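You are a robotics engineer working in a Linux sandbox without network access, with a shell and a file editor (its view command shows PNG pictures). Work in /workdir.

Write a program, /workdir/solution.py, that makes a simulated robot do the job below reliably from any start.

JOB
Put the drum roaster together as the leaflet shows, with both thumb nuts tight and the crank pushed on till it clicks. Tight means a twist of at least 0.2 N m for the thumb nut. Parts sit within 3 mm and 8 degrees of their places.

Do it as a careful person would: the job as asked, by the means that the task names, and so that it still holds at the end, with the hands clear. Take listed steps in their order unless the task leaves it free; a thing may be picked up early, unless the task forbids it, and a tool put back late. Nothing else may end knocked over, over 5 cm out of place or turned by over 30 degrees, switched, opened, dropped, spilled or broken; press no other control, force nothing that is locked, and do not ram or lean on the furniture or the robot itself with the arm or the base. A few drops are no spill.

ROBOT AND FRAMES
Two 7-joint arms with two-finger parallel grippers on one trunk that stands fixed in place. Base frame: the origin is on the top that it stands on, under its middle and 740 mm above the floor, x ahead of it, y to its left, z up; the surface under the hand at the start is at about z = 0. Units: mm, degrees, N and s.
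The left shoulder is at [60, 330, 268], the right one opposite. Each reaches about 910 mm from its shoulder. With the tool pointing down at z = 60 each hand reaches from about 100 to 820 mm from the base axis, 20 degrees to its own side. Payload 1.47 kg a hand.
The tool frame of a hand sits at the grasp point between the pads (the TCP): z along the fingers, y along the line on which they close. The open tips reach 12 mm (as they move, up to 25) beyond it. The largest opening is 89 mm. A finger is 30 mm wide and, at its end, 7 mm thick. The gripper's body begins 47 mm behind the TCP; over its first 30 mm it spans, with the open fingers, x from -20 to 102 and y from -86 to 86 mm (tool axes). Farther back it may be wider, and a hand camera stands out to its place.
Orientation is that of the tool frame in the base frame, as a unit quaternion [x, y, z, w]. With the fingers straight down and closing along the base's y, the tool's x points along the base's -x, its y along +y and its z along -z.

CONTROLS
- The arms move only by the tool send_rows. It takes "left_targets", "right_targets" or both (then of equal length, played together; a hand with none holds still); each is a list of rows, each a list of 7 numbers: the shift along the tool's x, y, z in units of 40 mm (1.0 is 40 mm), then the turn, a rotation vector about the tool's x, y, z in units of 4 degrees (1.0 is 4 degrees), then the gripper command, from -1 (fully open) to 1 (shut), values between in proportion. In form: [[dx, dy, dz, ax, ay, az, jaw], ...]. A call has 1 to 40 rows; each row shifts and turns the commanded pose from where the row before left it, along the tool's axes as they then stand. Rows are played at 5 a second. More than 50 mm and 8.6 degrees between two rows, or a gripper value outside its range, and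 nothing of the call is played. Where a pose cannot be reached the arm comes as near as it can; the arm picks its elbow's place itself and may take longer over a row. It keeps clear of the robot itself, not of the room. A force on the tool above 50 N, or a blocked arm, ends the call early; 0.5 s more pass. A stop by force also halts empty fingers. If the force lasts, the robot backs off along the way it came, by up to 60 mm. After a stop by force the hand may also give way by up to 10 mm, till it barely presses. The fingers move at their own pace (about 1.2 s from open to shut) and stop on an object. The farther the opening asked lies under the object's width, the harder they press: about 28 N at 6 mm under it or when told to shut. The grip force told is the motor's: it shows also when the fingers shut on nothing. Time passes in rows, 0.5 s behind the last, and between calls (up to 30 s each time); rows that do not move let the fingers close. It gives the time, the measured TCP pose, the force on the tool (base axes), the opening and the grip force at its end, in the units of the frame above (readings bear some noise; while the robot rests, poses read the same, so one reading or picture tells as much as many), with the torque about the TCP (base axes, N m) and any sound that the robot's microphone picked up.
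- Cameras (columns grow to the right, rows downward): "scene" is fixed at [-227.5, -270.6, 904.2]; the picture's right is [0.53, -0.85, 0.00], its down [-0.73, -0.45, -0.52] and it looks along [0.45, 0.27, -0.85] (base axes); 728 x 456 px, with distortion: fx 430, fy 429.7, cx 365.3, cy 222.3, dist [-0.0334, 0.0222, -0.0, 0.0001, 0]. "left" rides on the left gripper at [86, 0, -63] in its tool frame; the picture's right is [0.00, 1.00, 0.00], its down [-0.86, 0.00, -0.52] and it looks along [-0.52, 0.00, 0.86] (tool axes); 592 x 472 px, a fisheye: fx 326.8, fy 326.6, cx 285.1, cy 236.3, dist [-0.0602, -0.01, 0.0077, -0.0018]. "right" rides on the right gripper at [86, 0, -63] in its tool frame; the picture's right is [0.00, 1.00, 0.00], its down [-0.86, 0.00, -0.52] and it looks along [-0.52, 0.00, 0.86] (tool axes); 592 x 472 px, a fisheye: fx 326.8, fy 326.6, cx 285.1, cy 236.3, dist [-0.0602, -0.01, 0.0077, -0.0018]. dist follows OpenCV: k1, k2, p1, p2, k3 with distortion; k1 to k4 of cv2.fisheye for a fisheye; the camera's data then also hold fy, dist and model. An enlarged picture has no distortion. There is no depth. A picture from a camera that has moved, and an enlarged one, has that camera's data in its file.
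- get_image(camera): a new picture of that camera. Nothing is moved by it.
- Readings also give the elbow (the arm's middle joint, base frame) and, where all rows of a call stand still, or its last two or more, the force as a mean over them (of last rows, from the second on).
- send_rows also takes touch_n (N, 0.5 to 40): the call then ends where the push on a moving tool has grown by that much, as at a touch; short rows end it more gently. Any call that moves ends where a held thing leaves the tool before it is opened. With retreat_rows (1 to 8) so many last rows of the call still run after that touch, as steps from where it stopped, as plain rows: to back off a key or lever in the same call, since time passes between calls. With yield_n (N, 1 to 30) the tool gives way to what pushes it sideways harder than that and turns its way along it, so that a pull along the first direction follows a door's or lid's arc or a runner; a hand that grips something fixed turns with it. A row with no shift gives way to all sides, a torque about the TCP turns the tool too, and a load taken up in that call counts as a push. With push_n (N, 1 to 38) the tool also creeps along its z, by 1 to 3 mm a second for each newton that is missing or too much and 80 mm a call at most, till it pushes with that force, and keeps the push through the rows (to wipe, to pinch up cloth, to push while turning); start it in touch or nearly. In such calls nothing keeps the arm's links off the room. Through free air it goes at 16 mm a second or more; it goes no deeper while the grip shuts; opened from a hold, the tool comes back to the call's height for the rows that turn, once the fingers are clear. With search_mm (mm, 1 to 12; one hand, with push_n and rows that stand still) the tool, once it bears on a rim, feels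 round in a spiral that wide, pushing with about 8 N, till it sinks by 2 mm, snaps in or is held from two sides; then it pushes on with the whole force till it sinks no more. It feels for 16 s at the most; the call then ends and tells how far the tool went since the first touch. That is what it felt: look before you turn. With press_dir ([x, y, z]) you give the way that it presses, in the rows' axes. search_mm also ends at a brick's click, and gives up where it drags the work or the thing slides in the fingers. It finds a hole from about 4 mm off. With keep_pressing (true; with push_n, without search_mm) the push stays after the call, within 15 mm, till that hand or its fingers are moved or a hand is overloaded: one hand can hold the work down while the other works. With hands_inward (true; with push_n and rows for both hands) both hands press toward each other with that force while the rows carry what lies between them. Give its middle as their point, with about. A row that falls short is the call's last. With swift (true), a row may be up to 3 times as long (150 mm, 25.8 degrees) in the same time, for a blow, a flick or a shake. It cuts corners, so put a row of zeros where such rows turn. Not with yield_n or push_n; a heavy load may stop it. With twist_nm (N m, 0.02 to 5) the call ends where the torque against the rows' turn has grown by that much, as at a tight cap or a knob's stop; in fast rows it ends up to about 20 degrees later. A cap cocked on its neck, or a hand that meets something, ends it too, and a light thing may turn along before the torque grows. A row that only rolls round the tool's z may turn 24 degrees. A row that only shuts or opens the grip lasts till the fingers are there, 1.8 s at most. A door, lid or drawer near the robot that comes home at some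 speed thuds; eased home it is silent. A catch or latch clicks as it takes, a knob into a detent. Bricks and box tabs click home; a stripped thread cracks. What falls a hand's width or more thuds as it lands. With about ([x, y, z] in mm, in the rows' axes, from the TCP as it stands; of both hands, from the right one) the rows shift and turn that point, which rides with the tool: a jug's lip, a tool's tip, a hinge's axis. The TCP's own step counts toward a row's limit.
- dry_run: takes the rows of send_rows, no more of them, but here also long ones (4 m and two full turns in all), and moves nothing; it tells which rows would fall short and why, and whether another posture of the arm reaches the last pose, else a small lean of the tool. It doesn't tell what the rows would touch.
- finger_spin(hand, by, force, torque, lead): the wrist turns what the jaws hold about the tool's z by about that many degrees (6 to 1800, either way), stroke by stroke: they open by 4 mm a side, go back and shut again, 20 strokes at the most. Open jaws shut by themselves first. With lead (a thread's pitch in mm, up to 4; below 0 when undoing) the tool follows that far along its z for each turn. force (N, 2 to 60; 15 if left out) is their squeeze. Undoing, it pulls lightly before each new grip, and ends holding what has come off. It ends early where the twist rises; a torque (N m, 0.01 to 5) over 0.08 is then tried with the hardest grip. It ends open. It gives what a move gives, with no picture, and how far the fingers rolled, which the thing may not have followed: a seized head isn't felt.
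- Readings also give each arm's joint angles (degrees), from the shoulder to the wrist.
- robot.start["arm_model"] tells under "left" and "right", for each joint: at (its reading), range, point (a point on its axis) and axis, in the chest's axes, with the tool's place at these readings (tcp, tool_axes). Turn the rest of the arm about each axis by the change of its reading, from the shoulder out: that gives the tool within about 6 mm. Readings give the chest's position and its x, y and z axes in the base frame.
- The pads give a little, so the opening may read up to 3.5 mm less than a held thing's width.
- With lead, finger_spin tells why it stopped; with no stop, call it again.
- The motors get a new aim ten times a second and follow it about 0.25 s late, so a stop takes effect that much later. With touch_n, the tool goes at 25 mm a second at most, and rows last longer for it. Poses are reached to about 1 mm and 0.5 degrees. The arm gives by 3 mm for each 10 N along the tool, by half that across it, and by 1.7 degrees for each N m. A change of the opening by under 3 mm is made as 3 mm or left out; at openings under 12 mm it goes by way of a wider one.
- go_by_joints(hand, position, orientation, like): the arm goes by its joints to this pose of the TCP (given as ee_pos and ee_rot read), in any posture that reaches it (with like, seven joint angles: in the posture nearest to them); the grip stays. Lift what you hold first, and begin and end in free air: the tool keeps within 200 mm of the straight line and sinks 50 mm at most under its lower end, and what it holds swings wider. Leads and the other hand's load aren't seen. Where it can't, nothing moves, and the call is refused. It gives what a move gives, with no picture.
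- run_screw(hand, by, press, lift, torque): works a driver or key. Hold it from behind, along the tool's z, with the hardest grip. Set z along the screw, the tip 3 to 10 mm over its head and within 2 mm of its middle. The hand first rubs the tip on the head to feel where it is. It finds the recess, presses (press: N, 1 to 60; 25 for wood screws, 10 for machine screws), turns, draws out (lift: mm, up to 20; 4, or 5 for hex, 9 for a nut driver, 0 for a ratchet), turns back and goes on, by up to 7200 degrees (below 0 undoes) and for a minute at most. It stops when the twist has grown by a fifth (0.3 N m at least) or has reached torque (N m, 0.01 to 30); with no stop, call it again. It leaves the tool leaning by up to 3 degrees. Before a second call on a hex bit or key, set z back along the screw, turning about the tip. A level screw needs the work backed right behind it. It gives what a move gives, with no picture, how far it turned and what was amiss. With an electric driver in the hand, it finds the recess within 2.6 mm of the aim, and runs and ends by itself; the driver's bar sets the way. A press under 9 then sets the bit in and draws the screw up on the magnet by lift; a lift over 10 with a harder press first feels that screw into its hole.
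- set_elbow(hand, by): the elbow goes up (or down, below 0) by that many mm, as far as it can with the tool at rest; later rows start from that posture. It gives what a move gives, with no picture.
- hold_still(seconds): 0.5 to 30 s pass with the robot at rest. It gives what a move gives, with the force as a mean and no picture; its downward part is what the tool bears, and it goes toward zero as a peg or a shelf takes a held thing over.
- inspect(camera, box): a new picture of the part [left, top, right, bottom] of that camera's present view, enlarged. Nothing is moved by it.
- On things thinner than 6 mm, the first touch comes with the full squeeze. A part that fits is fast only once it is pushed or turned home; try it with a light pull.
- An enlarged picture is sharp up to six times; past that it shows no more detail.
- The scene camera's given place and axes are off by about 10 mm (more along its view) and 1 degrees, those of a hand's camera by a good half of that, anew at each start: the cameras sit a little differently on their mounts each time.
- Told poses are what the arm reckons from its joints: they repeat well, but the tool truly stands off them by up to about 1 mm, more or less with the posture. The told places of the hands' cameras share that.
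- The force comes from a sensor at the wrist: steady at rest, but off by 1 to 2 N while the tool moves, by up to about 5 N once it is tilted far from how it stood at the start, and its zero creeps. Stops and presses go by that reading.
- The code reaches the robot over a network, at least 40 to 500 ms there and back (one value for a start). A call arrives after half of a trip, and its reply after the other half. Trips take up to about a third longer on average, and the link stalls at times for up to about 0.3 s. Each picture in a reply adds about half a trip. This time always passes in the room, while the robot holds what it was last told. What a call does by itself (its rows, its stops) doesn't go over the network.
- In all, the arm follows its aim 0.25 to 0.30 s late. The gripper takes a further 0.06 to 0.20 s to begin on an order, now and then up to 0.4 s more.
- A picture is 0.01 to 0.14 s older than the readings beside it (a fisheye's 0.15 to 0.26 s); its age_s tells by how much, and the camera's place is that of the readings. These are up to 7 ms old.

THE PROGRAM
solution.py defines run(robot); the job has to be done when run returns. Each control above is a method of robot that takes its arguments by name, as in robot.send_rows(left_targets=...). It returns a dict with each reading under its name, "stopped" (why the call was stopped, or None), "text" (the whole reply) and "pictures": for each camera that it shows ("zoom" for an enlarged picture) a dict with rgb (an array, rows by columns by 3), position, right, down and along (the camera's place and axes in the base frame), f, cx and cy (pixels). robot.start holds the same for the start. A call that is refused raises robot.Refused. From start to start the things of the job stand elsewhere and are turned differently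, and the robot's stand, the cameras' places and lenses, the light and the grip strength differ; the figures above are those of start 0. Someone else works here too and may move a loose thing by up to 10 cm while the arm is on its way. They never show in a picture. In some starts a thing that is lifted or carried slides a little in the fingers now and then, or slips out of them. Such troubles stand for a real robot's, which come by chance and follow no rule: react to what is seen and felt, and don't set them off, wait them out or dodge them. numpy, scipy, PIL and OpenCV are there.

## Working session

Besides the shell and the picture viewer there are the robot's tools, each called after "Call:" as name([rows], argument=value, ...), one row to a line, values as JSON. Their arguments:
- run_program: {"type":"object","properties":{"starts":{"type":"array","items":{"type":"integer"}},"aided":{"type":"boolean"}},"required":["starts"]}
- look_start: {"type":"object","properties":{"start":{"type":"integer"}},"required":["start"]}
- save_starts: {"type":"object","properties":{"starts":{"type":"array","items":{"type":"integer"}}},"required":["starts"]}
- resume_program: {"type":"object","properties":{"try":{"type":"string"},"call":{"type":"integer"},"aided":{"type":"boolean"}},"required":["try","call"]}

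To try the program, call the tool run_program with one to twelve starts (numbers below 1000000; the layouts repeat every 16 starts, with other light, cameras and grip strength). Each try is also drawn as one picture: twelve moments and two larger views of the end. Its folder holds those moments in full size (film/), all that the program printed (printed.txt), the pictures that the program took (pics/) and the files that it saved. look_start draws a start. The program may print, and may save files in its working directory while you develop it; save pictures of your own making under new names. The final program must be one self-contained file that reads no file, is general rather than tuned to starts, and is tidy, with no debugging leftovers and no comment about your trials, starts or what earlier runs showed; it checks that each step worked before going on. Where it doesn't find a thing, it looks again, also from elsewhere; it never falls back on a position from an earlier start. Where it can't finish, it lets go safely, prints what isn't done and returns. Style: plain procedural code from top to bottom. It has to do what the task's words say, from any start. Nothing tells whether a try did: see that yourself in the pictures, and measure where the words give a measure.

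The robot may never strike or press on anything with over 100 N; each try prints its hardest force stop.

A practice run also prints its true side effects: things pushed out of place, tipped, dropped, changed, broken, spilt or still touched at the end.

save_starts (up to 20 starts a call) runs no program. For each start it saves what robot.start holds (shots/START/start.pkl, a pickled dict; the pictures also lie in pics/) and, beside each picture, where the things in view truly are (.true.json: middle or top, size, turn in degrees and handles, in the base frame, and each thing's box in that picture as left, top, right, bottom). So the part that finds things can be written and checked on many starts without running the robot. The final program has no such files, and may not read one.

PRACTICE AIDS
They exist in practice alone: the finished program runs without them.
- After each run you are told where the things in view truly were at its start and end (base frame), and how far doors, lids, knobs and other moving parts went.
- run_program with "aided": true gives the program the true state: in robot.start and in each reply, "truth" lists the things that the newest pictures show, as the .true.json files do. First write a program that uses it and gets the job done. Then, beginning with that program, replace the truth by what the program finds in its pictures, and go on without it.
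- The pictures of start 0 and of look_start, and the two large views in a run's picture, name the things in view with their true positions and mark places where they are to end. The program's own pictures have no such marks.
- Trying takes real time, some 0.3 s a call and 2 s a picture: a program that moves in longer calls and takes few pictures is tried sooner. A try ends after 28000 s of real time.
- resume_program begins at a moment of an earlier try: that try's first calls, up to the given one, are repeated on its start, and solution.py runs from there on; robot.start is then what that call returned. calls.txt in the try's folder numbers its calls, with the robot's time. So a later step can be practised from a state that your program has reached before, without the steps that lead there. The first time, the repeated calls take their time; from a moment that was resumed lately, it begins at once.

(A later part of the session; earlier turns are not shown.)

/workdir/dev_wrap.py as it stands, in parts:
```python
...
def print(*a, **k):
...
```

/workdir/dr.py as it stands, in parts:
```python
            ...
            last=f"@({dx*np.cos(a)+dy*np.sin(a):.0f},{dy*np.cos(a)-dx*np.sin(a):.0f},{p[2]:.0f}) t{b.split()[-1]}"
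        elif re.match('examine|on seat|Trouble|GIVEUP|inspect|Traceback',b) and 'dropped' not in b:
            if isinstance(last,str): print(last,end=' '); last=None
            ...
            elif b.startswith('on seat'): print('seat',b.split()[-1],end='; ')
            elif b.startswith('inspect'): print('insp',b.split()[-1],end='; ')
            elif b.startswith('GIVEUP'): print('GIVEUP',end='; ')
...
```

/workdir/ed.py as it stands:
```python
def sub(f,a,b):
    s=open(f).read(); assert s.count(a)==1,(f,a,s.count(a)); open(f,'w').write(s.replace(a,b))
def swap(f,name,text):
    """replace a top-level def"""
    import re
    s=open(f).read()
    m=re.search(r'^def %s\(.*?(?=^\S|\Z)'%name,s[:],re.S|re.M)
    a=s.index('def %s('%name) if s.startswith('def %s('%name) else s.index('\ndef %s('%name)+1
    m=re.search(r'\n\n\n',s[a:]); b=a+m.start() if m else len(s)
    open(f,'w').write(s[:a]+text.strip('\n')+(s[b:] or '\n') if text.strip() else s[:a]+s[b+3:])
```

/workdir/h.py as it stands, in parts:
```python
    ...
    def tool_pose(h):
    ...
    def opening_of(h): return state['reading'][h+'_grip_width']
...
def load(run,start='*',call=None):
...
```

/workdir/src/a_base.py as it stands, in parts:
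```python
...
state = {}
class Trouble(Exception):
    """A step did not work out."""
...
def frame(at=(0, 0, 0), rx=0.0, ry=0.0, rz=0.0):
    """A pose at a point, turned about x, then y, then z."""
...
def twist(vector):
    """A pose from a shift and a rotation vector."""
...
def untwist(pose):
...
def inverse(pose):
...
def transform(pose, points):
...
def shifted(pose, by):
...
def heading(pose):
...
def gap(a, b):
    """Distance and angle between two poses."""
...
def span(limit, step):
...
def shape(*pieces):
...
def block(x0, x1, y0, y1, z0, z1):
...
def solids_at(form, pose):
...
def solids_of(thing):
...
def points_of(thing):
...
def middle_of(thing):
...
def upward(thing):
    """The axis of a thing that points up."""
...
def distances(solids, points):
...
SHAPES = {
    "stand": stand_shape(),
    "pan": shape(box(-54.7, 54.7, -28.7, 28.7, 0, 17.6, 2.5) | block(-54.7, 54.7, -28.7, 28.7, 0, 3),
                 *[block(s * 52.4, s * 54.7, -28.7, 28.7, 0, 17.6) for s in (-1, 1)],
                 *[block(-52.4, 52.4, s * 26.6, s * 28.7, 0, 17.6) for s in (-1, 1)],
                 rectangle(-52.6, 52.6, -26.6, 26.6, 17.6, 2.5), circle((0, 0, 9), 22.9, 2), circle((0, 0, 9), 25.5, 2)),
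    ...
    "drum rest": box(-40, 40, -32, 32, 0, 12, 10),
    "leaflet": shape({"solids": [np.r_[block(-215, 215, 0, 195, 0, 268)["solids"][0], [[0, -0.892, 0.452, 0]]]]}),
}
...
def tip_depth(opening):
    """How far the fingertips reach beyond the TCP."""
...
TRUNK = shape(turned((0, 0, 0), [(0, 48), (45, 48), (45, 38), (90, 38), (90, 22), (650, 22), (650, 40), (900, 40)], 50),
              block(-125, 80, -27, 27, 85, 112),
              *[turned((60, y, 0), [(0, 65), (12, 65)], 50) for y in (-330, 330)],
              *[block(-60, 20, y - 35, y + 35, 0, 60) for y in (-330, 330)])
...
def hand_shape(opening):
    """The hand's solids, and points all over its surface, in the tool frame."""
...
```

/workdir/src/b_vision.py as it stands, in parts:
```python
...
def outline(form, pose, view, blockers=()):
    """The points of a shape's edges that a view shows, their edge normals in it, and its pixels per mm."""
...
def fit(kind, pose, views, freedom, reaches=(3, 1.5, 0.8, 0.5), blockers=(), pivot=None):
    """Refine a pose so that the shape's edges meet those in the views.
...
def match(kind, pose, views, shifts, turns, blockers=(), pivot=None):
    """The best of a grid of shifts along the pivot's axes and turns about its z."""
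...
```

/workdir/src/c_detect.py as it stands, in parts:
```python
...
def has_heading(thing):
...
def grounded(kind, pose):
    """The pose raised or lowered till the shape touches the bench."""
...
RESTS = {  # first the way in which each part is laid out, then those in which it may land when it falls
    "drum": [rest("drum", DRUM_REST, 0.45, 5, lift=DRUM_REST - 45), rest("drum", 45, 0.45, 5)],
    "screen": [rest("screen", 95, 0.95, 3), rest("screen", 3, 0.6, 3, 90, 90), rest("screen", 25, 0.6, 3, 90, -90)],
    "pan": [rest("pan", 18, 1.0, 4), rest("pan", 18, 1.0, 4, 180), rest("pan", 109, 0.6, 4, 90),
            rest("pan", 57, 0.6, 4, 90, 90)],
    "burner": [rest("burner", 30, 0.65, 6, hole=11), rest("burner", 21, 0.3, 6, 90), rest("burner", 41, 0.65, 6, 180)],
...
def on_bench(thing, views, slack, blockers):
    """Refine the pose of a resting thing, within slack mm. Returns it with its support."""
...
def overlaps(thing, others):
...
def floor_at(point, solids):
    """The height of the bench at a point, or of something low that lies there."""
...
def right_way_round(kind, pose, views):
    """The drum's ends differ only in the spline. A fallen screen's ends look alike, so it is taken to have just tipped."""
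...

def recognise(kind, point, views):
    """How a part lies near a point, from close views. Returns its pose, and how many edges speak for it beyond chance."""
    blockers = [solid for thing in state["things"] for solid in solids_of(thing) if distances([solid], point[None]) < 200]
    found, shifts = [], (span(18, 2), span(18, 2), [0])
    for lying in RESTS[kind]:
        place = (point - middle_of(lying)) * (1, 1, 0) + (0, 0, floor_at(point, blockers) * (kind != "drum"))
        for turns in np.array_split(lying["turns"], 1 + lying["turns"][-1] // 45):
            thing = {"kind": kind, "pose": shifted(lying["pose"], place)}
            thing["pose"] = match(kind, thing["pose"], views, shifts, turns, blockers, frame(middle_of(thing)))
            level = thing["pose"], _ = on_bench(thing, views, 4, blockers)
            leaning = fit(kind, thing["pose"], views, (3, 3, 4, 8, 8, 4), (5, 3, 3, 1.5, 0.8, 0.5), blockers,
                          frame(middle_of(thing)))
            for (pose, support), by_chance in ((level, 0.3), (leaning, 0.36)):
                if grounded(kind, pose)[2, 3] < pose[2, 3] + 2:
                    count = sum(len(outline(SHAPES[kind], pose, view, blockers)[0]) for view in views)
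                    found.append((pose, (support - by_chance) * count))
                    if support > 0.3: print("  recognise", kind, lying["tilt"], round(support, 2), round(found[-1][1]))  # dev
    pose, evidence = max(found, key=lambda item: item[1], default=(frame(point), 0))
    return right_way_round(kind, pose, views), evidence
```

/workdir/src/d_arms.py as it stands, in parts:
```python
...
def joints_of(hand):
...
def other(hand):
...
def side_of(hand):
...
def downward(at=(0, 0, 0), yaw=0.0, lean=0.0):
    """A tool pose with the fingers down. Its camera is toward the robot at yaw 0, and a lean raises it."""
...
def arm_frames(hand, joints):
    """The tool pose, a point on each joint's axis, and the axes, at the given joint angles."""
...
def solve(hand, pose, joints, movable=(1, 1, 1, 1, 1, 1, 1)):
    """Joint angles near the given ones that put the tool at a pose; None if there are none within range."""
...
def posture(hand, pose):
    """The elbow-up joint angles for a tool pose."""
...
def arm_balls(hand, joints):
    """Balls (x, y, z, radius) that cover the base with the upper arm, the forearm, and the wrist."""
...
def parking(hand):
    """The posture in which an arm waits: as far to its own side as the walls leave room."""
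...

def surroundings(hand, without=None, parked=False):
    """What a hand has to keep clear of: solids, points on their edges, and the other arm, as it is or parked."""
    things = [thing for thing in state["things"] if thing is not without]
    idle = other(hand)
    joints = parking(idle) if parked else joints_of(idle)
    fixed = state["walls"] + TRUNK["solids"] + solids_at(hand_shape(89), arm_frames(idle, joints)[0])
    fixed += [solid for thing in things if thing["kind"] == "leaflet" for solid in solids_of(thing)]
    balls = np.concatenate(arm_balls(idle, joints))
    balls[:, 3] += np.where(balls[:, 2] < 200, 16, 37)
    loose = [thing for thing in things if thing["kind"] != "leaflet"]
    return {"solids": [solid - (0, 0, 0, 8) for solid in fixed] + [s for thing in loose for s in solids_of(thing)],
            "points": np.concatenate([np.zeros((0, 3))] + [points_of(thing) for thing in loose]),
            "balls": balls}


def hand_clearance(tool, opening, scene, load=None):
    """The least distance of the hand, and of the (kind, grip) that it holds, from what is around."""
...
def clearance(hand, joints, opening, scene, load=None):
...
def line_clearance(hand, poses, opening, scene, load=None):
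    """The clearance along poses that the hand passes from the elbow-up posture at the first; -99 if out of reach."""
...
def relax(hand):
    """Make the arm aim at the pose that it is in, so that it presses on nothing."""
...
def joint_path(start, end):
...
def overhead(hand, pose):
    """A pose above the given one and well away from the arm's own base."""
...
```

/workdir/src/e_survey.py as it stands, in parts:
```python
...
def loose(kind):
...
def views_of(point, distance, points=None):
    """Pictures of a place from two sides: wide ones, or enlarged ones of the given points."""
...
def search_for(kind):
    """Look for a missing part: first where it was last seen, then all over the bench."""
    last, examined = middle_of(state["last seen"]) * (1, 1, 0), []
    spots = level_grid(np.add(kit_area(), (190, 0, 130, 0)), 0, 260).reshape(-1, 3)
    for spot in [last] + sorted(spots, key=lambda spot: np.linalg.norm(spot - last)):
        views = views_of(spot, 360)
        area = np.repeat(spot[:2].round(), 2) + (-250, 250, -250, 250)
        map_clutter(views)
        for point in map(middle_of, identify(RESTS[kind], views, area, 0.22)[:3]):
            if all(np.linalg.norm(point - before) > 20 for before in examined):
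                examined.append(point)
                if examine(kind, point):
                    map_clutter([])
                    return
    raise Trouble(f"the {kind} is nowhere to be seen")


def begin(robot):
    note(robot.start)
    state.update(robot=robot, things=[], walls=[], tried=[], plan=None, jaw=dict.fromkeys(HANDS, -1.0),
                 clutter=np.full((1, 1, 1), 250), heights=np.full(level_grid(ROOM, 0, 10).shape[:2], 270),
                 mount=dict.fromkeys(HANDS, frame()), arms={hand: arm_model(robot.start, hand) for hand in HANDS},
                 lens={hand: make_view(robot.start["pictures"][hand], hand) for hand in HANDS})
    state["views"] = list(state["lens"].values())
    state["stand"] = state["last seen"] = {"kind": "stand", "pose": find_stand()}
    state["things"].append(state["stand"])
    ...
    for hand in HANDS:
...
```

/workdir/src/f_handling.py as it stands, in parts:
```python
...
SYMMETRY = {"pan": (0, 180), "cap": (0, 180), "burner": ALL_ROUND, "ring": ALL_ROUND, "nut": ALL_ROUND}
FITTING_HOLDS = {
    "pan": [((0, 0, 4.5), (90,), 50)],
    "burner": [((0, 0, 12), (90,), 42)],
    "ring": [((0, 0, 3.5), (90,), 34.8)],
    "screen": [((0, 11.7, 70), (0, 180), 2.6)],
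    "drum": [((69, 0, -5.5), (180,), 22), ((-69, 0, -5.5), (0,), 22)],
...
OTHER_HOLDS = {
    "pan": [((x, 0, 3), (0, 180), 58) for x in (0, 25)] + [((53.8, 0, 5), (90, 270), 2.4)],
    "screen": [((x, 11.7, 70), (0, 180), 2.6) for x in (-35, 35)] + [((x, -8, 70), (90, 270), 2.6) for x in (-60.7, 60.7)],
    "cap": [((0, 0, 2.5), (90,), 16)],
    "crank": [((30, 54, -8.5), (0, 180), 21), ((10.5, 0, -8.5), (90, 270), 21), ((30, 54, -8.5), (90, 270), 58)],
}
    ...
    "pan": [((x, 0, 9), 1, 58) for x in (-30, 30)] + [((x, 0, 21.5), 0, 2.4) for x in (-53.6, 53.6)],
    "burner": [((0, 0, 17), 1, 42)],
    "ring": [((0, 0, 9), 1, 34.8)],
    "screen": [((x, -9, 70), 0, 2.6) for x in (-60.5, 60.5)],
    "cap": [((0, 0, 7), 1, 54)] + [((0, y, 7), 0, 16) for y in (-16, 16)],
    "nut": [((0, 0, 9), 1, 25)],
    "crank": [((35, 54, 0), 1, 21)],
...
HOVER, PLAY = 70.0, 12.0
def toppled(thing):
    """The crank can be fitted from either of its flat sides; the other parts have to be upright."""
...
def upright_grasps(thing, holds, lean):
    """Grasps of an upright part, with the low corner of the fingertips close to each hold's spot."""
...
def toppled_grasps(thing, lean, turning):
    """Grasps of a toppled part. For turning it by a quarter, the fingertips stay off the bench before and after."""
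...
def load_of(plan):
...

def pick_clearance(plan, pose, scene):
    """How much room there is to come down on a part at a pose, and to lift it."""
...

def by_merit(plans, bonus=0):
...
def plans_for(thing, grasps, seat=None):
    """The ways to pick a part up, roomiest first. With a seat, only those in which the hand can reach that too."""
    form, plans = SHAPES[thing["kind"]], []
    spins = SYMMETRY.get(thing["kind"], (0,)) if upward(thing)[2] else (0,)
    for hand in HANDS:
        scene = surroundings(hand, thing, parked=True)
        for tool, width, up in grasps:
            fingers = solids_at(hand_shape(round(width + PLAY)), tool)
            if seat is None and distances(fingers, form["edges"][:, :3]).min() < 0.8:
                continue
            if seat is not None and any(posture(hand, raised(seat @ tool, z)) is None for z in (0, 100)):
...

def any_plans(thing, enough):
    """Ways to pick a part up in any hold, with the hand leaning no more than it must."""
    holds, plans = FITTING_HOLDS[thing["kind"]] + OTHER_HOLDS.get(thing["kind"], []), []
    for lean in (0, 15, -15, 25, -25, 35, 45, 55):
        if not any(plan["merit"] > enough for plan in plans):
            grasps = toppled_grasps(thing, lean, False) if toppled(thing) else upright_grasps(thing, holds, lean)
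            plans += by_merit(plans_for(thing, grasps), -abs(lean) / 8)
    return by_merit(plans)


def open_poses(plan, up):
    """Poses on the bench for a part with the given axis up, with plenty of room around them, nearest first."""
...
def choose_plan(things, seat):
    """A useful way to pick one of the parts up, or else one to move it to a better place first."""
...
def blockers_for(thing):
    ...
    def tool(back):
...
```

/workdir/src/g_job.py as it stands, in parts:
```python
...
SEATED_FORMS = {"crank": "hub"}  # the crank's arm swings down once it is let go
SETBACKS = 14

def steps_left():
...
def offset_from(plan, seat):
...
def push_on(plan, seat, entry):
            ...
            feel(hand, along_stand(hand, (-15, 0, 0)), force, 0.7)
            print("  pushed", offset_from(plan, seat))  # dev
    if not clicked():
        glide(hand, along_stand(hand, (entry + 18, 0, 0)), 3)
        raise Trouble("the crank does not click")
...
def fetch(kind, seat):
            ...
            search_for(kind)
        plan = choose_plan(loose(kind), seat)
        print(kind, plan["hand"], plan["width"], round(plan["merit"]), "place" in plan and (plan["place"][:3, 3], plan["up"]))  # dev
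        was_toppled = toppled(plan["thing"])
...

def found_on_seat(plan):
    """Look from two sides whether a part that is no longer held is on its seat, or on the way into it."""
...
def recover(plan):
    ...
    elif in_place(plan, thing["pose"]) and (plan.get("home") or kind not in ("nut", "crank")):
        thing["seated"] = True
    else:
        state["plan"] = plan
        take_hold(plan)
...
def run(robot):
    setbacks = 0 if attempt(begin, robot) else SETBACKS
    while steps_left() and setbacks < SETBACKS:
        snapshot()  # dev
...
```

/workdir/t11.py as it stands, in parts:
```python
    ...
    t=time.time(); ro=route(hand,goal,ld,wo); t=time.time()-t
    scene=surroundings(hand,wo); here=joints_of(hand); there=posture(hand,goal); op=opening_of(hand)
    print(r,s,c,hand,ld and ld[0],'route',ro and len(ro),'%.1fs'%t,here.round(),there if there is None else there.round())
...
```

```bash
cd /workdir && python - <<'P'
from ed import *
# leaflet with its own margin
sub('src/a_base.py','''    "leaflet": shape({"solids": [np.r_[block(-215, 215, 0, 195, 0, 268)["solids"][0], [[0, -0.892, 0.452, 0]]]]}),''',
'''    "leaflet": shape({"solids": [np.r_[block(-220, 220, 0, 203, -9, 276)["solids"][0], [[0, -0.892, 0.452, -8]]]]}),''')
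swap('src/d_arms.py','surroundings','''
def surroundings(hand, without=None, parked=False):
    """What a hand has to keep clear of: solids, points on their edges, and the other arm, as it is or parked."""
    things, idle = [thing for thing in state["things"] if thing is not without], other(hand)
    joints = parking(idle) if parked else joints_of(idle)
    fixed = state["walls"] + TRUNK["solids"] + solids_at(hand_shape(89), arm_frames(idle, joints)[0])
    balls = np.concatenate(arm_balls(idle, joints))
    balls[:, 3] += np.where(balls[:, 2] < 200, 16, 37)
    return {"solids": [solid - (0, 0, 0, 8) for solid in fixed] + [s for thing in things for s in solids_of(thing)],
            "points": np.concatenate([np.zeros((0, 3))] + [points_of(thing) for thing in things]),
            "balls": balls}
''')
swap('src/d_arms.py','route','''
def detour(hand, here, there, free):
    """Free postures that join two others, found by growing a tree of moves from each; None if the trees don't meet."""
    random, trees = np.random.default_rng(0), ([[here]], [[there]])

    def grow(tree, aim):
        branch = min(tree, key=lambda stops: len(joint_path(stops[-1], aim)))
        path = joint_path(branch[-1], aim)[1:]
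        passed = list(itertools.takewhile(free, path))
        tree.append(branch + passed[-1:])
        return len(passed) == len(path)

    for tree, opposite in [trees, trees[::-1]] * 60:
        joints = tree[random.integers(len(tree))][-1]
        pose = arm_frames(hand, joints)[0] @ twist(random.normal(0, (0, 0, 0, 8, 8, 30)))
        aim = solve(hand, shifted(pose, random.normal((0, 0, 40), 70)), joints)
        if aim is not None and grow(tree, aim) and grow(opposite, aim):
            stops = trees[0][-1] + trees[1][-1][-2::-1]
            for i in range(len(stops) - 2, 0, -1):
                if all(map(free, joint_path(stops[i - 1], stops[i + 1])[1:])):
                    del stops[i]
            return stops
    return None


def route(hand, goal, load=None, without=None):
    """Postures by which the hand gets to a pose with room to spare; None if there are none."""
    scene, opening, here = surroundings(hand, without), opening_of(hand), joints_of(hand)
    there = posture(hand, goal)
    if there is None:
        return None
    ends = (tool_pose(hand), here), (goal, there)
    rise, fall = (solve(hand, overhead(hand, pose), q) for pose, q in ends)
    middle = posture(hand, downward((330, side_of(hand) * 230, 340), 180))
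    at_ends = min(clearance(hand, q, opening, scene, load) - 2 for q in (here, there))

    def free(joints):
        away = min(sum(gap(arm_frames(hand, joints)[0], pose)) for pose, _ in ends)
        return clearance(hand, joints, opening, scene, load) > min(15, at_ends + away / 15)

    best, most_room = None, min(8, at_ends)
    for stops in ([], [rise], [fall], [rise, fall], [rise, middle, fall], [middle, fall], [rise, middle], [middle]):
        if any(q is None for q in stops):
            continue
        stops, room = [here] + stops + [there], 1e3
        for q in np.concatenate([joint_path(a, b)[1:] for a, b in zip(stops, stops[1:])]):
            room = min(room, clearance(hand, q, opening, scene, load))
            if room <= most_room:
                break
        else:
            best, most_room = stops, room + 1
            if room >= min(25, at_ends):
                break
    best = best or detour(hand, here, there, free)
    return best and [q for a, b in zip(best, best[1:]) for q in np.linspace(a, b, 2 + int(abs(b - a)[0] / 75))[1:]]
''')
f='src/f_handling.py'
sub(f,'''+ [((53.8, 0, 5), (90, 270), 2.4)],''','''+ [((53.8, 0, 5), (90, 270), 2.4), ((21.5, 0, 4.5), (90, 270), 7)],
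    "burner": [((0, 0, 22), (90,), 42)],
    "ring": [((0, 0, 11), (90,), 34.8)],''')
sub(f,'''    "cap": [((0, 0, 2.5), (90,), 16)],''','''    "cap": [((0, 0, 2.5), (90,), 16), ((0, 14, 8), (90, 270), 16)],
    "nut": [((0, 0, 8), (90,), 25)],''')
sub(f,'''    "burner": [((0, 0, 17), 1, 42)],
    "ring": [((0, 0, 9), 1, 34.8)],''','''    "burner": [((0, 0, 17), 1, 42), ((0, 0, 20.5), 2, 41)],
    "ring": [((0, 0, 9), 1, 34.8), ((0, 0, 9), 2, 18)],''')
sub(f,'''+ [((0, y, 7), 0, 16) for y in (-16, 16)],
    "nut": [((0, 0, 9), 1, 25)],''','''+ [((0, y, 7), axis, width) for y in (-16, 16) for axis, width in ((0, 16), (2, 14))],
    "nut": [((0, 0, 9), 1, 25), ((0, 0, 7), 2, 14)],''')
swap(f,'any_plans','''
def any_plans(thing, enough):
    """Ways to pick a part up in any hold, with the hand leaning and off the middle no more than it must."""
    holds, plans = FITTING_HOLDS[thing["kind"]] + OTHER_HOLDS.get(thing["kind"], []), []
    for shift, lean in itertools.product((0, 10, -10), (0, 15, -15, 25, -25, 35, 45, 55)):
        if not any(plan["merit"] > enough - abs(shift) / 2 for plan in plans):
            grasps = toppled_grasps(thing, lean, False) if toppled(thing) else upright_grasps(thing, holds, lean)
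            grasps = [(shifted(tool, shift * np.cross(tool[:3, 1], up)), width, up) for tool, width, up in grasps]
            plans += by_merit(plans_for(thing, grasps), -abs(lean) / 8 - abs(shift) / 5)
    return by_merit(plans)
''')
swap(f,'pick_clearance','''
def bite(kind, tool, width):
    """How far in from the fingertips the pads get hold of a part; 0 if the open fingers would run into it."""
    points = transform(inverse(tool), SHAPES[kind]["edges"][:, :3])
    if distances(hand_shape(round(width + PLAY))["solids"], points).min() < 0.8:
        return 0
    touched = points[(abs(points[:, 0]) < 15) & (abs(abs(points[:, 1]) - width / 2) < 0.8)]
    return (tip_depth(width) - touched[:, 2]).max(initial=0)


def pick_clearance(plan, pose, scene):
    """How much room there is to come down on a part at a pose, and to lift it."""
    hand, opening = plan["hand"], plan["width"] + PLAY
    poses = [pose @ inverse(plan["grip"]) @ frame((0, 0, -back)) for back in np.linspace(HOVER, 0, 4)]
    least = hand_clearance(poses[-1], opening, scene)
    if least > 1:
        least = line_clearance(hand, poses, opening, scene)
    if least > 1:
        *lifted, resting = (hand_clearance(p, plan["width"], scene, load_of(plan)) for p in poses)
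        least = min(least, min(lifted) + 4 - min(resting, 0))
    return least
''')
sub('src/g_job.py','''            print("  pushed", offset_from(plan, seat))  # dev
''','''            print("  pushed", offset_from(plan, seat))  # dev
    relax(hand)
''')
P
python t11.py; python - <<'P'
exec(open('h.py').read())
for kind,rs in RESTS.items():
    for ly in rs:
        th=dict(kind=kind,pose=ly['pose'])
        if toppled(th):
            print(kind,upward(th),'turn',{l:[round(bite(kind,t,w),1) for t,w,u in toppled_grasps(th,l,True)] for l in (60,-30)},'move',{l:[round(bite(kind,t,w)) for t,w,u in toppled_grasps(th,l,False)] for l in (0,25,55)})
        else: print(kind,upward(th),{l:[round(bite(kind,t,w)) for t,w,u in upright_grasps(th,FITTING_HOLDS[kind]+OTHER_HOLDS.get(kind,[]),l)] for l in (0,25,55)})
P
```

```text
22 32 299 left drum route 3 2.2s [  66.   21.    5.  104.   -2.   55. -114.] [ 42. -14.   0. 131.   0.  63. 125.]
22 34 65 left None route 4 0.9s [-24. -66.  -0. 154.   6.  78. -25.] [ 80.  14.   0. 123.   0.  43. -60.]
23 43 437 right screen route 3 0.4s [ 58.  15.  21. 115.  -6.  51. 139.] [ 34.  -2.   0. 126.   0.  56. 118.]
24 37 508 right cap route 3 0.5s [ 76.  12.   4. 126.  -1.  42. -38.] [ 57.   3.   0. 115.   0.  62. -34.]
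24 37 668 right None route 2 1.5s [-13. -18.  -2. 107.  -1.  91.   0.] [ 73.  21.   0. 120. -50.  34. -79.]
24 37 1113 right crank route 3 1.3s [ 67.  -3.  11. 144.  -5.  38.  52.] [ 31. -29.   0. 150.  -0.  59. 121.]
24 39 133 left None route 5 2.6s [-44. -18.  -1. 107.  -0.  90.   0.] [  69.   33.    0.  111.  107.   34. -136.]
24 40 1056 right None route 1 0.1s [  64.    7.    0.  126.   35.   67. -132.] [ 67.  12.   0. 127.  33.  58.  45.]
24 42 679 left crank route 3 1.1s [  74.   16.    0.  122.  -32.   40. -116.] [66. 31.  0. 96. 14. 74. 27.]
24 45 156 right pan route 2 1.5s [ 57.  -4.   5. 142. -21.  45. -70.] [ 76.  10.   0. 124.   5.  60.  16.]
24 45 453 right cap route 2 0.6s [ 71.  24.   2. 109.  20.  45.  90.] [  76.   14.    0.  128.  -10.   24. -156.]
24 45 491 right None route 2 2.5s [-14. -17.  -0. 107.  -0.  91.  -0.] [ 72.  13.   0. 125.   0.  42. -32.]
24 45 799 left None route 3 0.8s [  46.   69.   42.   48.  -14.  110. -142.] [ 75.  13.   0. 124.  -6.  43. -50.]
drum [0. 0. 1.] {0: [9, 9], 25: [0, 0], 55: [0, 0]}
drum [0. 0. 1.] {0: [9, 9], 25: [0, 0], 55: [0, 0]}
screen [0. 0. 1.] {0: [25, 25, 25, 25, 25, 25, 25, 25, 25, 25], 25: [26, 26, 27, 27, 27, 27, 27, 22, 27, 22], 55: [43, 43, 41, 0, 0, 41, 0, 16, 0, 16]}
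screen [ 0. -1.  0.] turn {60: [np.float64(30.7), np.float64(30.7)], -30: [np.float64(16.4), np.float64(16.4)]} move {0: [12, 12, 12, 12], 25: [19, 16, 19, 16], 55: [32, 30, 32, 30]}
screen [0. 1. 0.] turn {60: [0, 0], -30: [np.float64(26.4), np.float64(26.4)]} move {0: [24, 24, 24, 24], 25: [26, 25, 26, 25], 55: [0, 35, 0, 35]}
pan [0. 0. 1.] {0: [4, 15, 15, 15, 15, 13, 13, 5, 5], 25: [5, 16, 16, 16, 15, 14, 14, 5, 5], 55: [8, 24, 24, 24, 25, 22, 22, 8, 8]}
pan [ 0.  0. -1.] turn {60: [np.float64(28.3), np.float64(31.3), np.float64(31.3), np.float64(28.3), 0, 0, 0, 0], -30: [np.float64(17.3), np.float64(18.1), np.float64(18.1), np.float64(17.3), np.float64(17.9), np.float64(17.9), np.float64(17.9), np.float64(17.9)]} move {0: [16, 16, 16, 16, 16, 16, 16, 16], 25: [17, 18, 18, 17, 17, 17, 17, 17], 55: [27, 28, 28, 27, 28, 28, 28, 28]}
pan [1. 0. 0.] turn {60: [np.float64(22.0), np.float64(21.2)], -30: [np.float64(37.2), np.float64(29.8)]} move {0: [0, 0, 33, 33], 25: [0, 0, 34, 33], 55: [28, 28, 29, 28]}
pan [ 0. -1.  0.] turn {60: [np.float64(11.8), np.float64(11.8)], -30: [np.float64(25.8), np.float64(25.8)]} move {0: [0, 0, 0, 0], 25: [0, 0, 0, 0], 55: [0, 14, 0, 14]}
burner [0. 0. 1.] {0: [17, 7], 25: [16, 7], 55: [13, 7]}
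burner [1. 0. 0.] turn {60: [np.float64(21.1)], -30: [np.float64(18.5)]} move {0: [13, 13, 29, 29], 25: [20, 18, 29, 29], 55: [25, 21, 29, 29]}
burner [ 0.  0. -1.] turn {60: [np.float64(20.9), np.float64(20.9)], -30: [np.float64(25.2), np.float64(25.2)]} move {0: [25, 25], 25: [26, 26], 55: [22, 22]}
crank [0. 0. 1.] {0: [0, 0, 0, 0, 19, 19, 14, 14], 25: [0, 0, 0, 0, 17, 17, 14, 16], 55: [0, 0, 0, 0, 14, 14, 12, 24]}
crank [ 0.  0. -1.] {0: [0, 0, 0, 0, 19, 19, 14, 14], 25: [0, 0, 0, 0, 17, 17, 14, 16], 55: [0, 0, 0, 0, 14, 14, 12, 24]}
crank [1. 0. 0.] turn {60: [np.float64(0.0)], -30: [np.float64(0.0)]} move {0: [0, 0], 25: [0, 0], 55: [0, 0]}
cap [0. 0. 1.] {0: [11, 11, 6, 6], 25: [11, 12, 6, 6], 55: [11, 19, 10, 9]}
cap [ 0.  0. -1.] turn {60: [np.float64(7.4), np.float64(7.4), np.float64(23.4), np.float64(14.4), np.float64(14.4), np.float64(23.4)], -30: [np.float64(5.7), np.float64(5.7), np.float64(8.5), np.float64(11.0), np.float64(11.0), np.float64(8.5)]} move {0: [12, 12, 12, 12, 12, 12], 25: [10, 10, 11, 11, 11, 11], 55: [11, 11, 13, 14, 14, 13]}
cap [1. 0. 0.] turn {60: [np.float64(6.8)], -30: [np.float64(6.3)]} move {0: [14, 14, 14, 14, 14, 14], 25: [11, 11, 15, 13, 13, 15], 55: [11, 11, 24, 15, 15, 24]}
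cap [ 0. -1.  0.] turn {60: [np.float64(13.7), np.float64(17.6)], -30: [np.float64(15.9), np.float64(29.9)]} move {0: [19, 19, 19, 19, 51, 51, 51, 51], 25: [20, 20, 21, 21, 45, 45, 46, 46], 55: [19, 19, 20, 20, 26, 26, 28, 28]}
nut [0. 0. 1.] {0: [10, 6], 25: [8, 4], 55: [6, 3]}
nut [ 0.  0. -1.] turn {60: [np.float64(4.9), np.float64(4.9)], -30: [np.float64(2.2), np.float64(2.2)]} move {0: [8, 8], 25: [4, 4], 55: [5, 5]}
nut [1. 0. 0.] turn {60: [np.float64(6.8)], -30: [np.float64(5.8)]} move {0: [10, 10, 20, 20], 25: [9, 9, 17, 17], 55: [10, 10, 16, 16]}
ring [0. 0. 1.] {0: [14, 7], 25: [13, 6], 55: [10, 6]}
ring [ 0.  0. -1.] turn {60: [np.float64(12.1), np.float64(12.1)], -30: [np.float64(12.3), np.float64(12.3)]} move {0: [16, 16], 25: [13, 13], 55: [12, 12]}
ring [1. 0. 0.] turn {60: [np.float64(14.3)], -30: [np.float64(13.6)]} move {0: [13, 13, 25, 25], 25: [16, 16, 25, 25], 55: [18, 18, 25, 25]}
```

```bash
cd /workdir && python - <<'P'
from ed import *
f='src/f_handling.py'
swap(f,'bite','''
def graspable(kind, tool, width):
    """Whether the open fingers pass a part, and their pads get hold of more than its very edge."""
    points = transform(inverse(tool), SHAPES[kind]["edges"][:, :3])
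    touched = points[(abs(points[:, 0]) < 15) & (abs(abs(points[:, 1]) - width / 2) < 0.8)]
    return (distances(hand_shape(round(width + PLAY))["solids"], points).min() > 0.8
            and (len(touched) == 0 or touched[:, 2].min() < tip_depth(width) - 3.5))
''')
sub(f,'''            fingers = solids_at(hand_shape(round(width + PLAY)), tool)
            if seat is None and distances(fingers, form["edges"][:, :3]).min() < 0.8:
''','''            if seat is None and not graspable(thing["kind"], tool, width):
''')
sub(f,'''    form, plans = SHAPES[thing["kind"]], []
    spins = SYMMETRY.get(thing["kind"], (0,)) if upward(thing)[2] else (0,)
''','''    plans, spins = [], SYMMETRY.get(thing["kind"], (0,)) if upward(thing)[2] else (0,)
''')
f='src/c_detect.py'
swap(f,'recognise','''
def evidence_for(kind, pose, surplus, views, blockers):
    """How many edge points speak for a pose beyond chance, given by how much its support exceeds that of chance."""
    return surplus * sum(len(outline(SHAPES[kind], pose, view, blockers)[0]) for view in views)


def fit_leaning(thing, views, blockers):
    """Refine the pose of a thing that may lean on something. Returns it with the evidence for it."""
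    pose, support = fit(thing["kind"], thing["pose"], views, (3, 3, 4, 8, 8, 4), (5, 3, 3, 1.5, 0.8, 0.5), blockers,
                        frame(middle_of(thing)))
    return pose, evidence_for(thing["kind"], pose, support - 0.36, views, blockers)


def recognise(kind, point, views):
    """How a part lies near a point on the bench, from close views. Returns its pose with the evidence for it."""
    blockers = [solid for thing in state["things"] for solid in solids_of(thing) if distances([solid], point[None]) < 200]
    found, shifts = [], (span(18, 2), span(18, 2), [0])
    for lying in RESTS[kind]:
        place = (point - middle_of(lying)) * (1, 1, 0) + (0, 0, floor_at(point, blockers) * (kind != "drum"))
        for turns in np.array_split(lying["turns"], 1 + lying["turns"][-1] // 45):
            thing = {"kind": kind, "pose": shifted(lying["pose"], place)}
            thing["pose"] = match(kind, thing["pose"], views, shifts, turns, blockers, frame(middle_of(thing)))
            thing["pose"], support = on_bench(thing, views, 4, blockers)
            found += [(thing["pose"], evidence_for(kind, thing["pose"], support - 0.3, views, blockers)),
                      fit_leaning(thing, views, blockers)]
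    found = [(pose, evidence) for pose, evidence in found
             if grounded(kind, pose)[2, 3] < pose[2, 3] + 2 and not overlaps({"kind": kind, "pose": pose}, state["things"])]
    pose, evidence = max(found, key=lambda item: item[1], default=(frame(point), 0))
    return right_way_round(kind, pose, views), evidence


def recognise_perched(seated, height, views, blockers):
    """How a part lies askew on its seat, up to a height above it. Returns its pose with the evidence for it."""
    kind, pivot, found = seated["kind"], frame(middle_of(seated), rz=heading(seated["pose"])), []
    shifts, turns = (span(12, 2.4), span(12, 2.4), np.arange(0, height, 2.4)), span(40 * has_heading(seated), 10)
    for rx, ry in itertools.product(span(30, 15), repeat=2):
        pose = match(kind, pivot @ frame(rx=rx, ry=ry) @ inverse(pivot) @ seated["pose"], views, shifts, turns, blockers, pivot)
        found.append(fit_leaning({"kind": kind, "pose": pose}, views, blockers))
    return max(found, key=lambda item: item[1])
''')
P
cat > t12.py <<'P'
exec(open('h.py').read())
import re
for f in sorted(glob.glob('runs/024_start*/log.txt')):
    s=int(f.split('start')[1].split('/')[0])
    if str(s) not in sys.argv[1:]: continue
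    for l in open(f):
        m=re.match(r'\[(\d+) .*on seat (\w+) .* ([\d.]+)$',l)
        if m and m[2]!='crank':
            c=int(m[1]); V=load(24,s,c-1); plan=state['plan']; views=[v for v in V if v['call']<=c][-2:]
            kind,_,entry,_=steps_left()[0]
            seated={"kind":kind,"pose":state["stand"]["pose"] @ plan["seat"]}
            t=time.time(); pose,ev=recognise_perched(seated,entry+8,views,blockers_for(plan['thing']))
            mid=middle_of(dict(kind=kind,pose=pose)); tr=[(np.linalg.norm(t_['centre']-mid).round(),t_['tilt']) for t_ in views[-1]['truth'] if t_['name'].endswith(kind)]
            print(s,c,kind,m[3],untwist(inverse(seated['pose'])@pose).round(),'ev',round(ev),'sup %.2f'%(ev/max(1,evidence_for(kind,pose,1,views,blockers_for(plan['thing'])))+.36),'true %.0f t%d'%min(tr,default=(-1,0)),'%.0fs'%(time.time()-t),flush=True)
P
export OMP_NUM_THREADS=1; (timeout 560 python t12.py 37 39 > /tmp/a.txt 2>&1 &) ; timeout 560 python t12.py 40 42 45; cat /tmp/a.txt
```

```text
40 122 pan 0.86 [ 0.  1. -0.  0. -0. -0.] ev 413 sup 0.86 true 1 t0 22s
40 160 burner 0.72 [-1.  1. -1. -0.  0. -2.] ev 138 sup 0.73 true 1 t0 6s
40 197 ring 0.22 [-1.  2. -3. 14.  4. -0.] ev 1 sup 0.36 true 116 t0 5s
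40 289 screen 0.69 [-8. -0. -0.  0.  0. -0.] ev 241 sup 0.85 true 1 t0 21s
40 367 cap 0.22 [  7.  -1.   5.   4.   3. -24.] ev 102 sup 0.74 true 1 t4 19s
40 816 cap 0.76 [-0. -1. -1. -2.  4. -1.] ev 95 sup 0.72 true 1 t0 20s
40 845 nut 0.82 [-1.  0.  7.  2.  4.  0.] ev 88 sup 0.77 true 1 t0 5s
40 918 nut 0.18 [-6.  8.  1. 37. 30. -7.] ev -25 sup 0.24 true 167 t0 5s
42 127 pan 0.86 [ 0.  0. -1.  0. -0.  1.] ev 408 sup 0.86 true 1 t0 20s
42 166 burner 0.75 [ 1. -1. -1. -0. -0. -2.] ev 167 sup 0.75 true 1 t0 5s
42 216 ring 0.79 [ 1. -1. -0.  0. -0. -0.] ev 106 sup 0.79 true 1 t0 6s
42 253 screen 0.1 [-9. 10.  5. 15.  5.  6.] ev -94 sup 0.18 true 46 t91 27s
42 342 cap 0.19 [-6. -1. -7. -5. 23. -2.] ev 17 sup 0.43 true 158 t0 18s
42 470 nut 0.21 [ 4.  8. -1. 36. -7.  1.] ev -23 sup 0.25 true 171 t0 4s
42 567 nut 0.21 [-0.  3. -1. 10. -5.  0.] ev -26 sup 0.23 true 168 t0 4s
45 98 pan 0.12 [ -8. -20.   9.   3.  -1. -28.] ev 110 sup 0.48 true 3 t0 19s
45 250 burner 0.88 [-1. -0. -0. -0.  0. -2.] ev 196 sup 0.88 true 2 t0 6s
45 307 ring 0.64 [-0. -1. -2. -0.  1. -0.] ev 69 sup 0.65 true 2 t0 4s
45 335 screen 0.61 [  6. -16.   0. -10.   0.   0.] ev 162 sup 0.69 true 8 t0 19s
45 409 cap 0.27 [ -2.   2.  14. -32. -10.  -1.] ev 134 sup 0.78 true 1 t34 18s
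45 522 cap 0.78 [-0.  0. 12.  7.  8.  3.] ev 146 sup 0.83 true 0 t10 18s
45 569 nut 0.2 [ -4.   5.  12. -10. -10.  -2.] ev -18 sup 0.27 true 219 t180 4s
37 101 pan 0.4 [12. -0.  4.  0. -4. -1.] ev 352 sup 0.79 true 0 t4 24s
37 161 burner 0.13 [  4.  -4.  10. -33.  26.   7.] ev -64 sup 0.22 true 264 t90 6s
37 262 ring 0.29 [  3.  -5.   2. -28.  23.   7.] ev -5 sup 0.34 true 30 t4 5s
37 417 screen 0.84 [ 1. -0. -0.  0. -0. -0.] ev 239 sup 0.84 true 1 t0 21s
37 477 cap 0.27 [-6. -1. -9. -5. 21. -2.] ev 18 sup 0.44 true 150 t0 19s
37 597 cap 0.38 [-1.  2. -5. 11.  3.  0.] ev 9 sup 0.39 true 170 t0 20s
37 700 nut 0.22 [ 4.  8. -5. 35. -9.  1.] ev -18 sup 0.27 true 44 t0 5s
37 939 nut 0.2 [-9. -2. -4. 11. 15. -2.] ev -22 sup 0.25 true 173 t180 5s
39 100 pan 0.9 [ 0.  1. -0.  0.  0.  0.] ev 442 sup 0.90 true 1 t0 21s
39 130 burner 0.83 [-1.  0.  1. -0.  0.  0.] ev 203 sup 0.83 true 1 t0 5s
39 183 ring 0.85 [-2.  0. -0.  0.  0. -0.] ev 121 sup 0.85 true 1 t0 5s
39 213 screen 0.87 [ 2. -1. -0.  0. -0.  0.] ev 245 sup 0.87 true 1 t0 23s
39 267 cap 0.35 [-6. -0. -7. -1. 26. -0.] ev 16 sup 0.43 true 146 t180 19s
39 428 cap 0.75 [-1.  0.  1.  0.  5. -1.] ev 103 sup 0.75 true 2 t0 18s
39 522 nut 0.2 [-3.  1. -3.  2. 11.  0.] ev -20 sup 0.27 true 325 t0 4s
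```

```bash
cd /workdir && python - <<'P'
from ed import *
f='src/g_job.py'
swap(f,'found_on_seat','''
def lined_up(plan, pose):
    """Whether a part at a pose is on its straight way into the seat."""
    error = untwist(inverse(state["stand"]["pose"] @ plan["seat"]) @ pose)
    sideways = error[1:3] if steps_left()[0][0] == "crank" else error[:2]
    return np.linalg.norm(sideways) < 3.5 and np.linalg.norm(error[3:]) < 13


def found_on_seat(plan):
    """Look from two sides whether a part that is no longer held is on its seat, be it home, half way or askew."""
    (kind, _, entry, _), thing = steps_left()[0], plan["thing"]
    seated = {"kind": SEATED_FORMS.get(kind, kind), "pose": state["stand"]["pose"] @ plan["seat"]}
    if np.linalg.norm((seated["pose"] - thing["pose"])[:2, 3]) > 40:
        return False
    views, blockers = views_of(middle_of(seated), 240, points_of(seated)), blockers_for(thing)
    shifts = [span(3, 1.5)] * 3
    shifts[0 if kind == "crank" else 2] = np.arange(0, entry + 4, 1.5)
    pose = match(seated["kind"], seated["pose"], views, shifts, [0], blockers)
    pose, support = fit(seated["kind"], pose, views, (2, 2, 2, 4, 4, 3), blockers=blockers)
    found = support > 0.45 and lined_up(plan, pose)
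    print("on seat", kind, untwist(inverse(seated["pose"]) @ pose).round(2), round(support, 2))  # dev
    if not found and kind != "crank":
        pose, evidence = recognise_perched(seated, entry + 8, views, blockers)
        print("askew on seat", kind, untwist(inverse(seated["pose"]) @ pose).round(), round(evidence))  # dev
        found = evidence > 45
    if found:
        thing.update(seated, pose=pose)
    return found
''')
sub(f,'''        thing["seated"] = True
    else:
''','''        thing["seated"] = True
    elif lined_up(plan, thing["pose"]):
''')
sub(f,'''        plan = choose_plan(loose(kind), seat)
''','''        in_the_way = [thing for thing in loose(kind) if gap(thing["pose"], state["stand"]["pose"] @ seat)[0] < 50]
        plan = choose_plan(in_the_way or loose(kind), seat)
''')
P
sed -i "s/re.match('examine|on seat/re.match('examine|askew|on seat/; s/            elif b.startswith('inspect')/            elif b.startswith('askew'): print('askew',b.split()[-1],end='; ')\n&/" dr.py; export OMP_NUM_THREADS=1; timeout 560 python -u t10.py
```

```text
37 116 pan at [11. -0. 12.] [325. -23.  18.] up [0. 0. 1.] tilt 4 useful [] any [-5, -6, -6, -6, -7, -7] 0 5 s clutter [242.] near [('stand', -1), ('drum', 39), ('cap', 48)] wall 351.0
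   -> ('right', -5) 0 s
37 186 burner at [  55. -260.   15.] [ 66. -67.  21.] up [1. 0. 0.] tilt 0 useful [] any [7, 5, 3, 1, 1, 0] 0 1 s clutter [242.] near [] wall 550.0
   -> ('left', 7) 5 s
39 588 nut at [137. 190.  11.] [ 525. -333.   18.] up [1. 0. 0.] tilt 3 useful [] any [] 0 1 s clutter [207.39] near [('leaflet', -19)] wall 186.0
   -> None 0 s
42 612 nut at [191.  66.   5.] [ 402. -227.   12.] up [1. 0. 0.] tilt 0 useful [] any [0, -1, -4] 0 1 s clutter [215.4] near [('leaflet', 6)] wall 300.0
   -> ('right', 0) 2 s
45 630 nut at [-188.  137.    2.] [497. 195.   7.] up [ 0.  0. -1.] tilt 0 useful [] any [2, 2, 0, 0] 0 3 s clutter [206.48] near [('leaflet', 1)] wall 230.0
   -> ('left', 2) 1 s
37 1024 nut at [163. 138.   1.] [ 464. -174.    7.] up [ 0.  0. -1.] tilt 0 useful [] any [3, 3, 2, 2] 0 3 s clutter [237.81] near [('stand', 55), ('leaflet', 2)] wall 231.0
   -> ('right', 3) 10 s
42 268 screen at [-9. 68. 14.] [408. -26.  21.] up [0. 1. 0.] tilt 2 useful [] any [] 0 1 s clutter [242.] near [('stand', -2), ('leaflet', -1), ('pan', 0), ('burner', 1), ('ring', 9)] wall 253.0
   -> None 0 s
```

```bash
cd /workdir && python - <<'P'
from ed import *
sub('src/e_survey.py','''    raise Trouble(f"the {kind} is nowhere to be seen")
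''','''    state["vain searches"] += 1
    raise Trouble(f"the {kind} is nowhere to be seen")
''')
sub('src/e_survey.py','''    state["views"] = list(state["lens"].values())
''','''    state["views"], state["vain searches"] = list(state["lens"].values()), 0
''')
f='src/g_job.py'
sub(f,'SETBACKS = 14','SETBACKS, VAIN_SEARCHES = 20, 3')
sub(f,'''setbacks < SETBACKS:''','''setbacks < SETBACKS and state["vain searches"] < VAIN_SEARCHES:''')
P
./build.sh
```

```text
1924 lines
```

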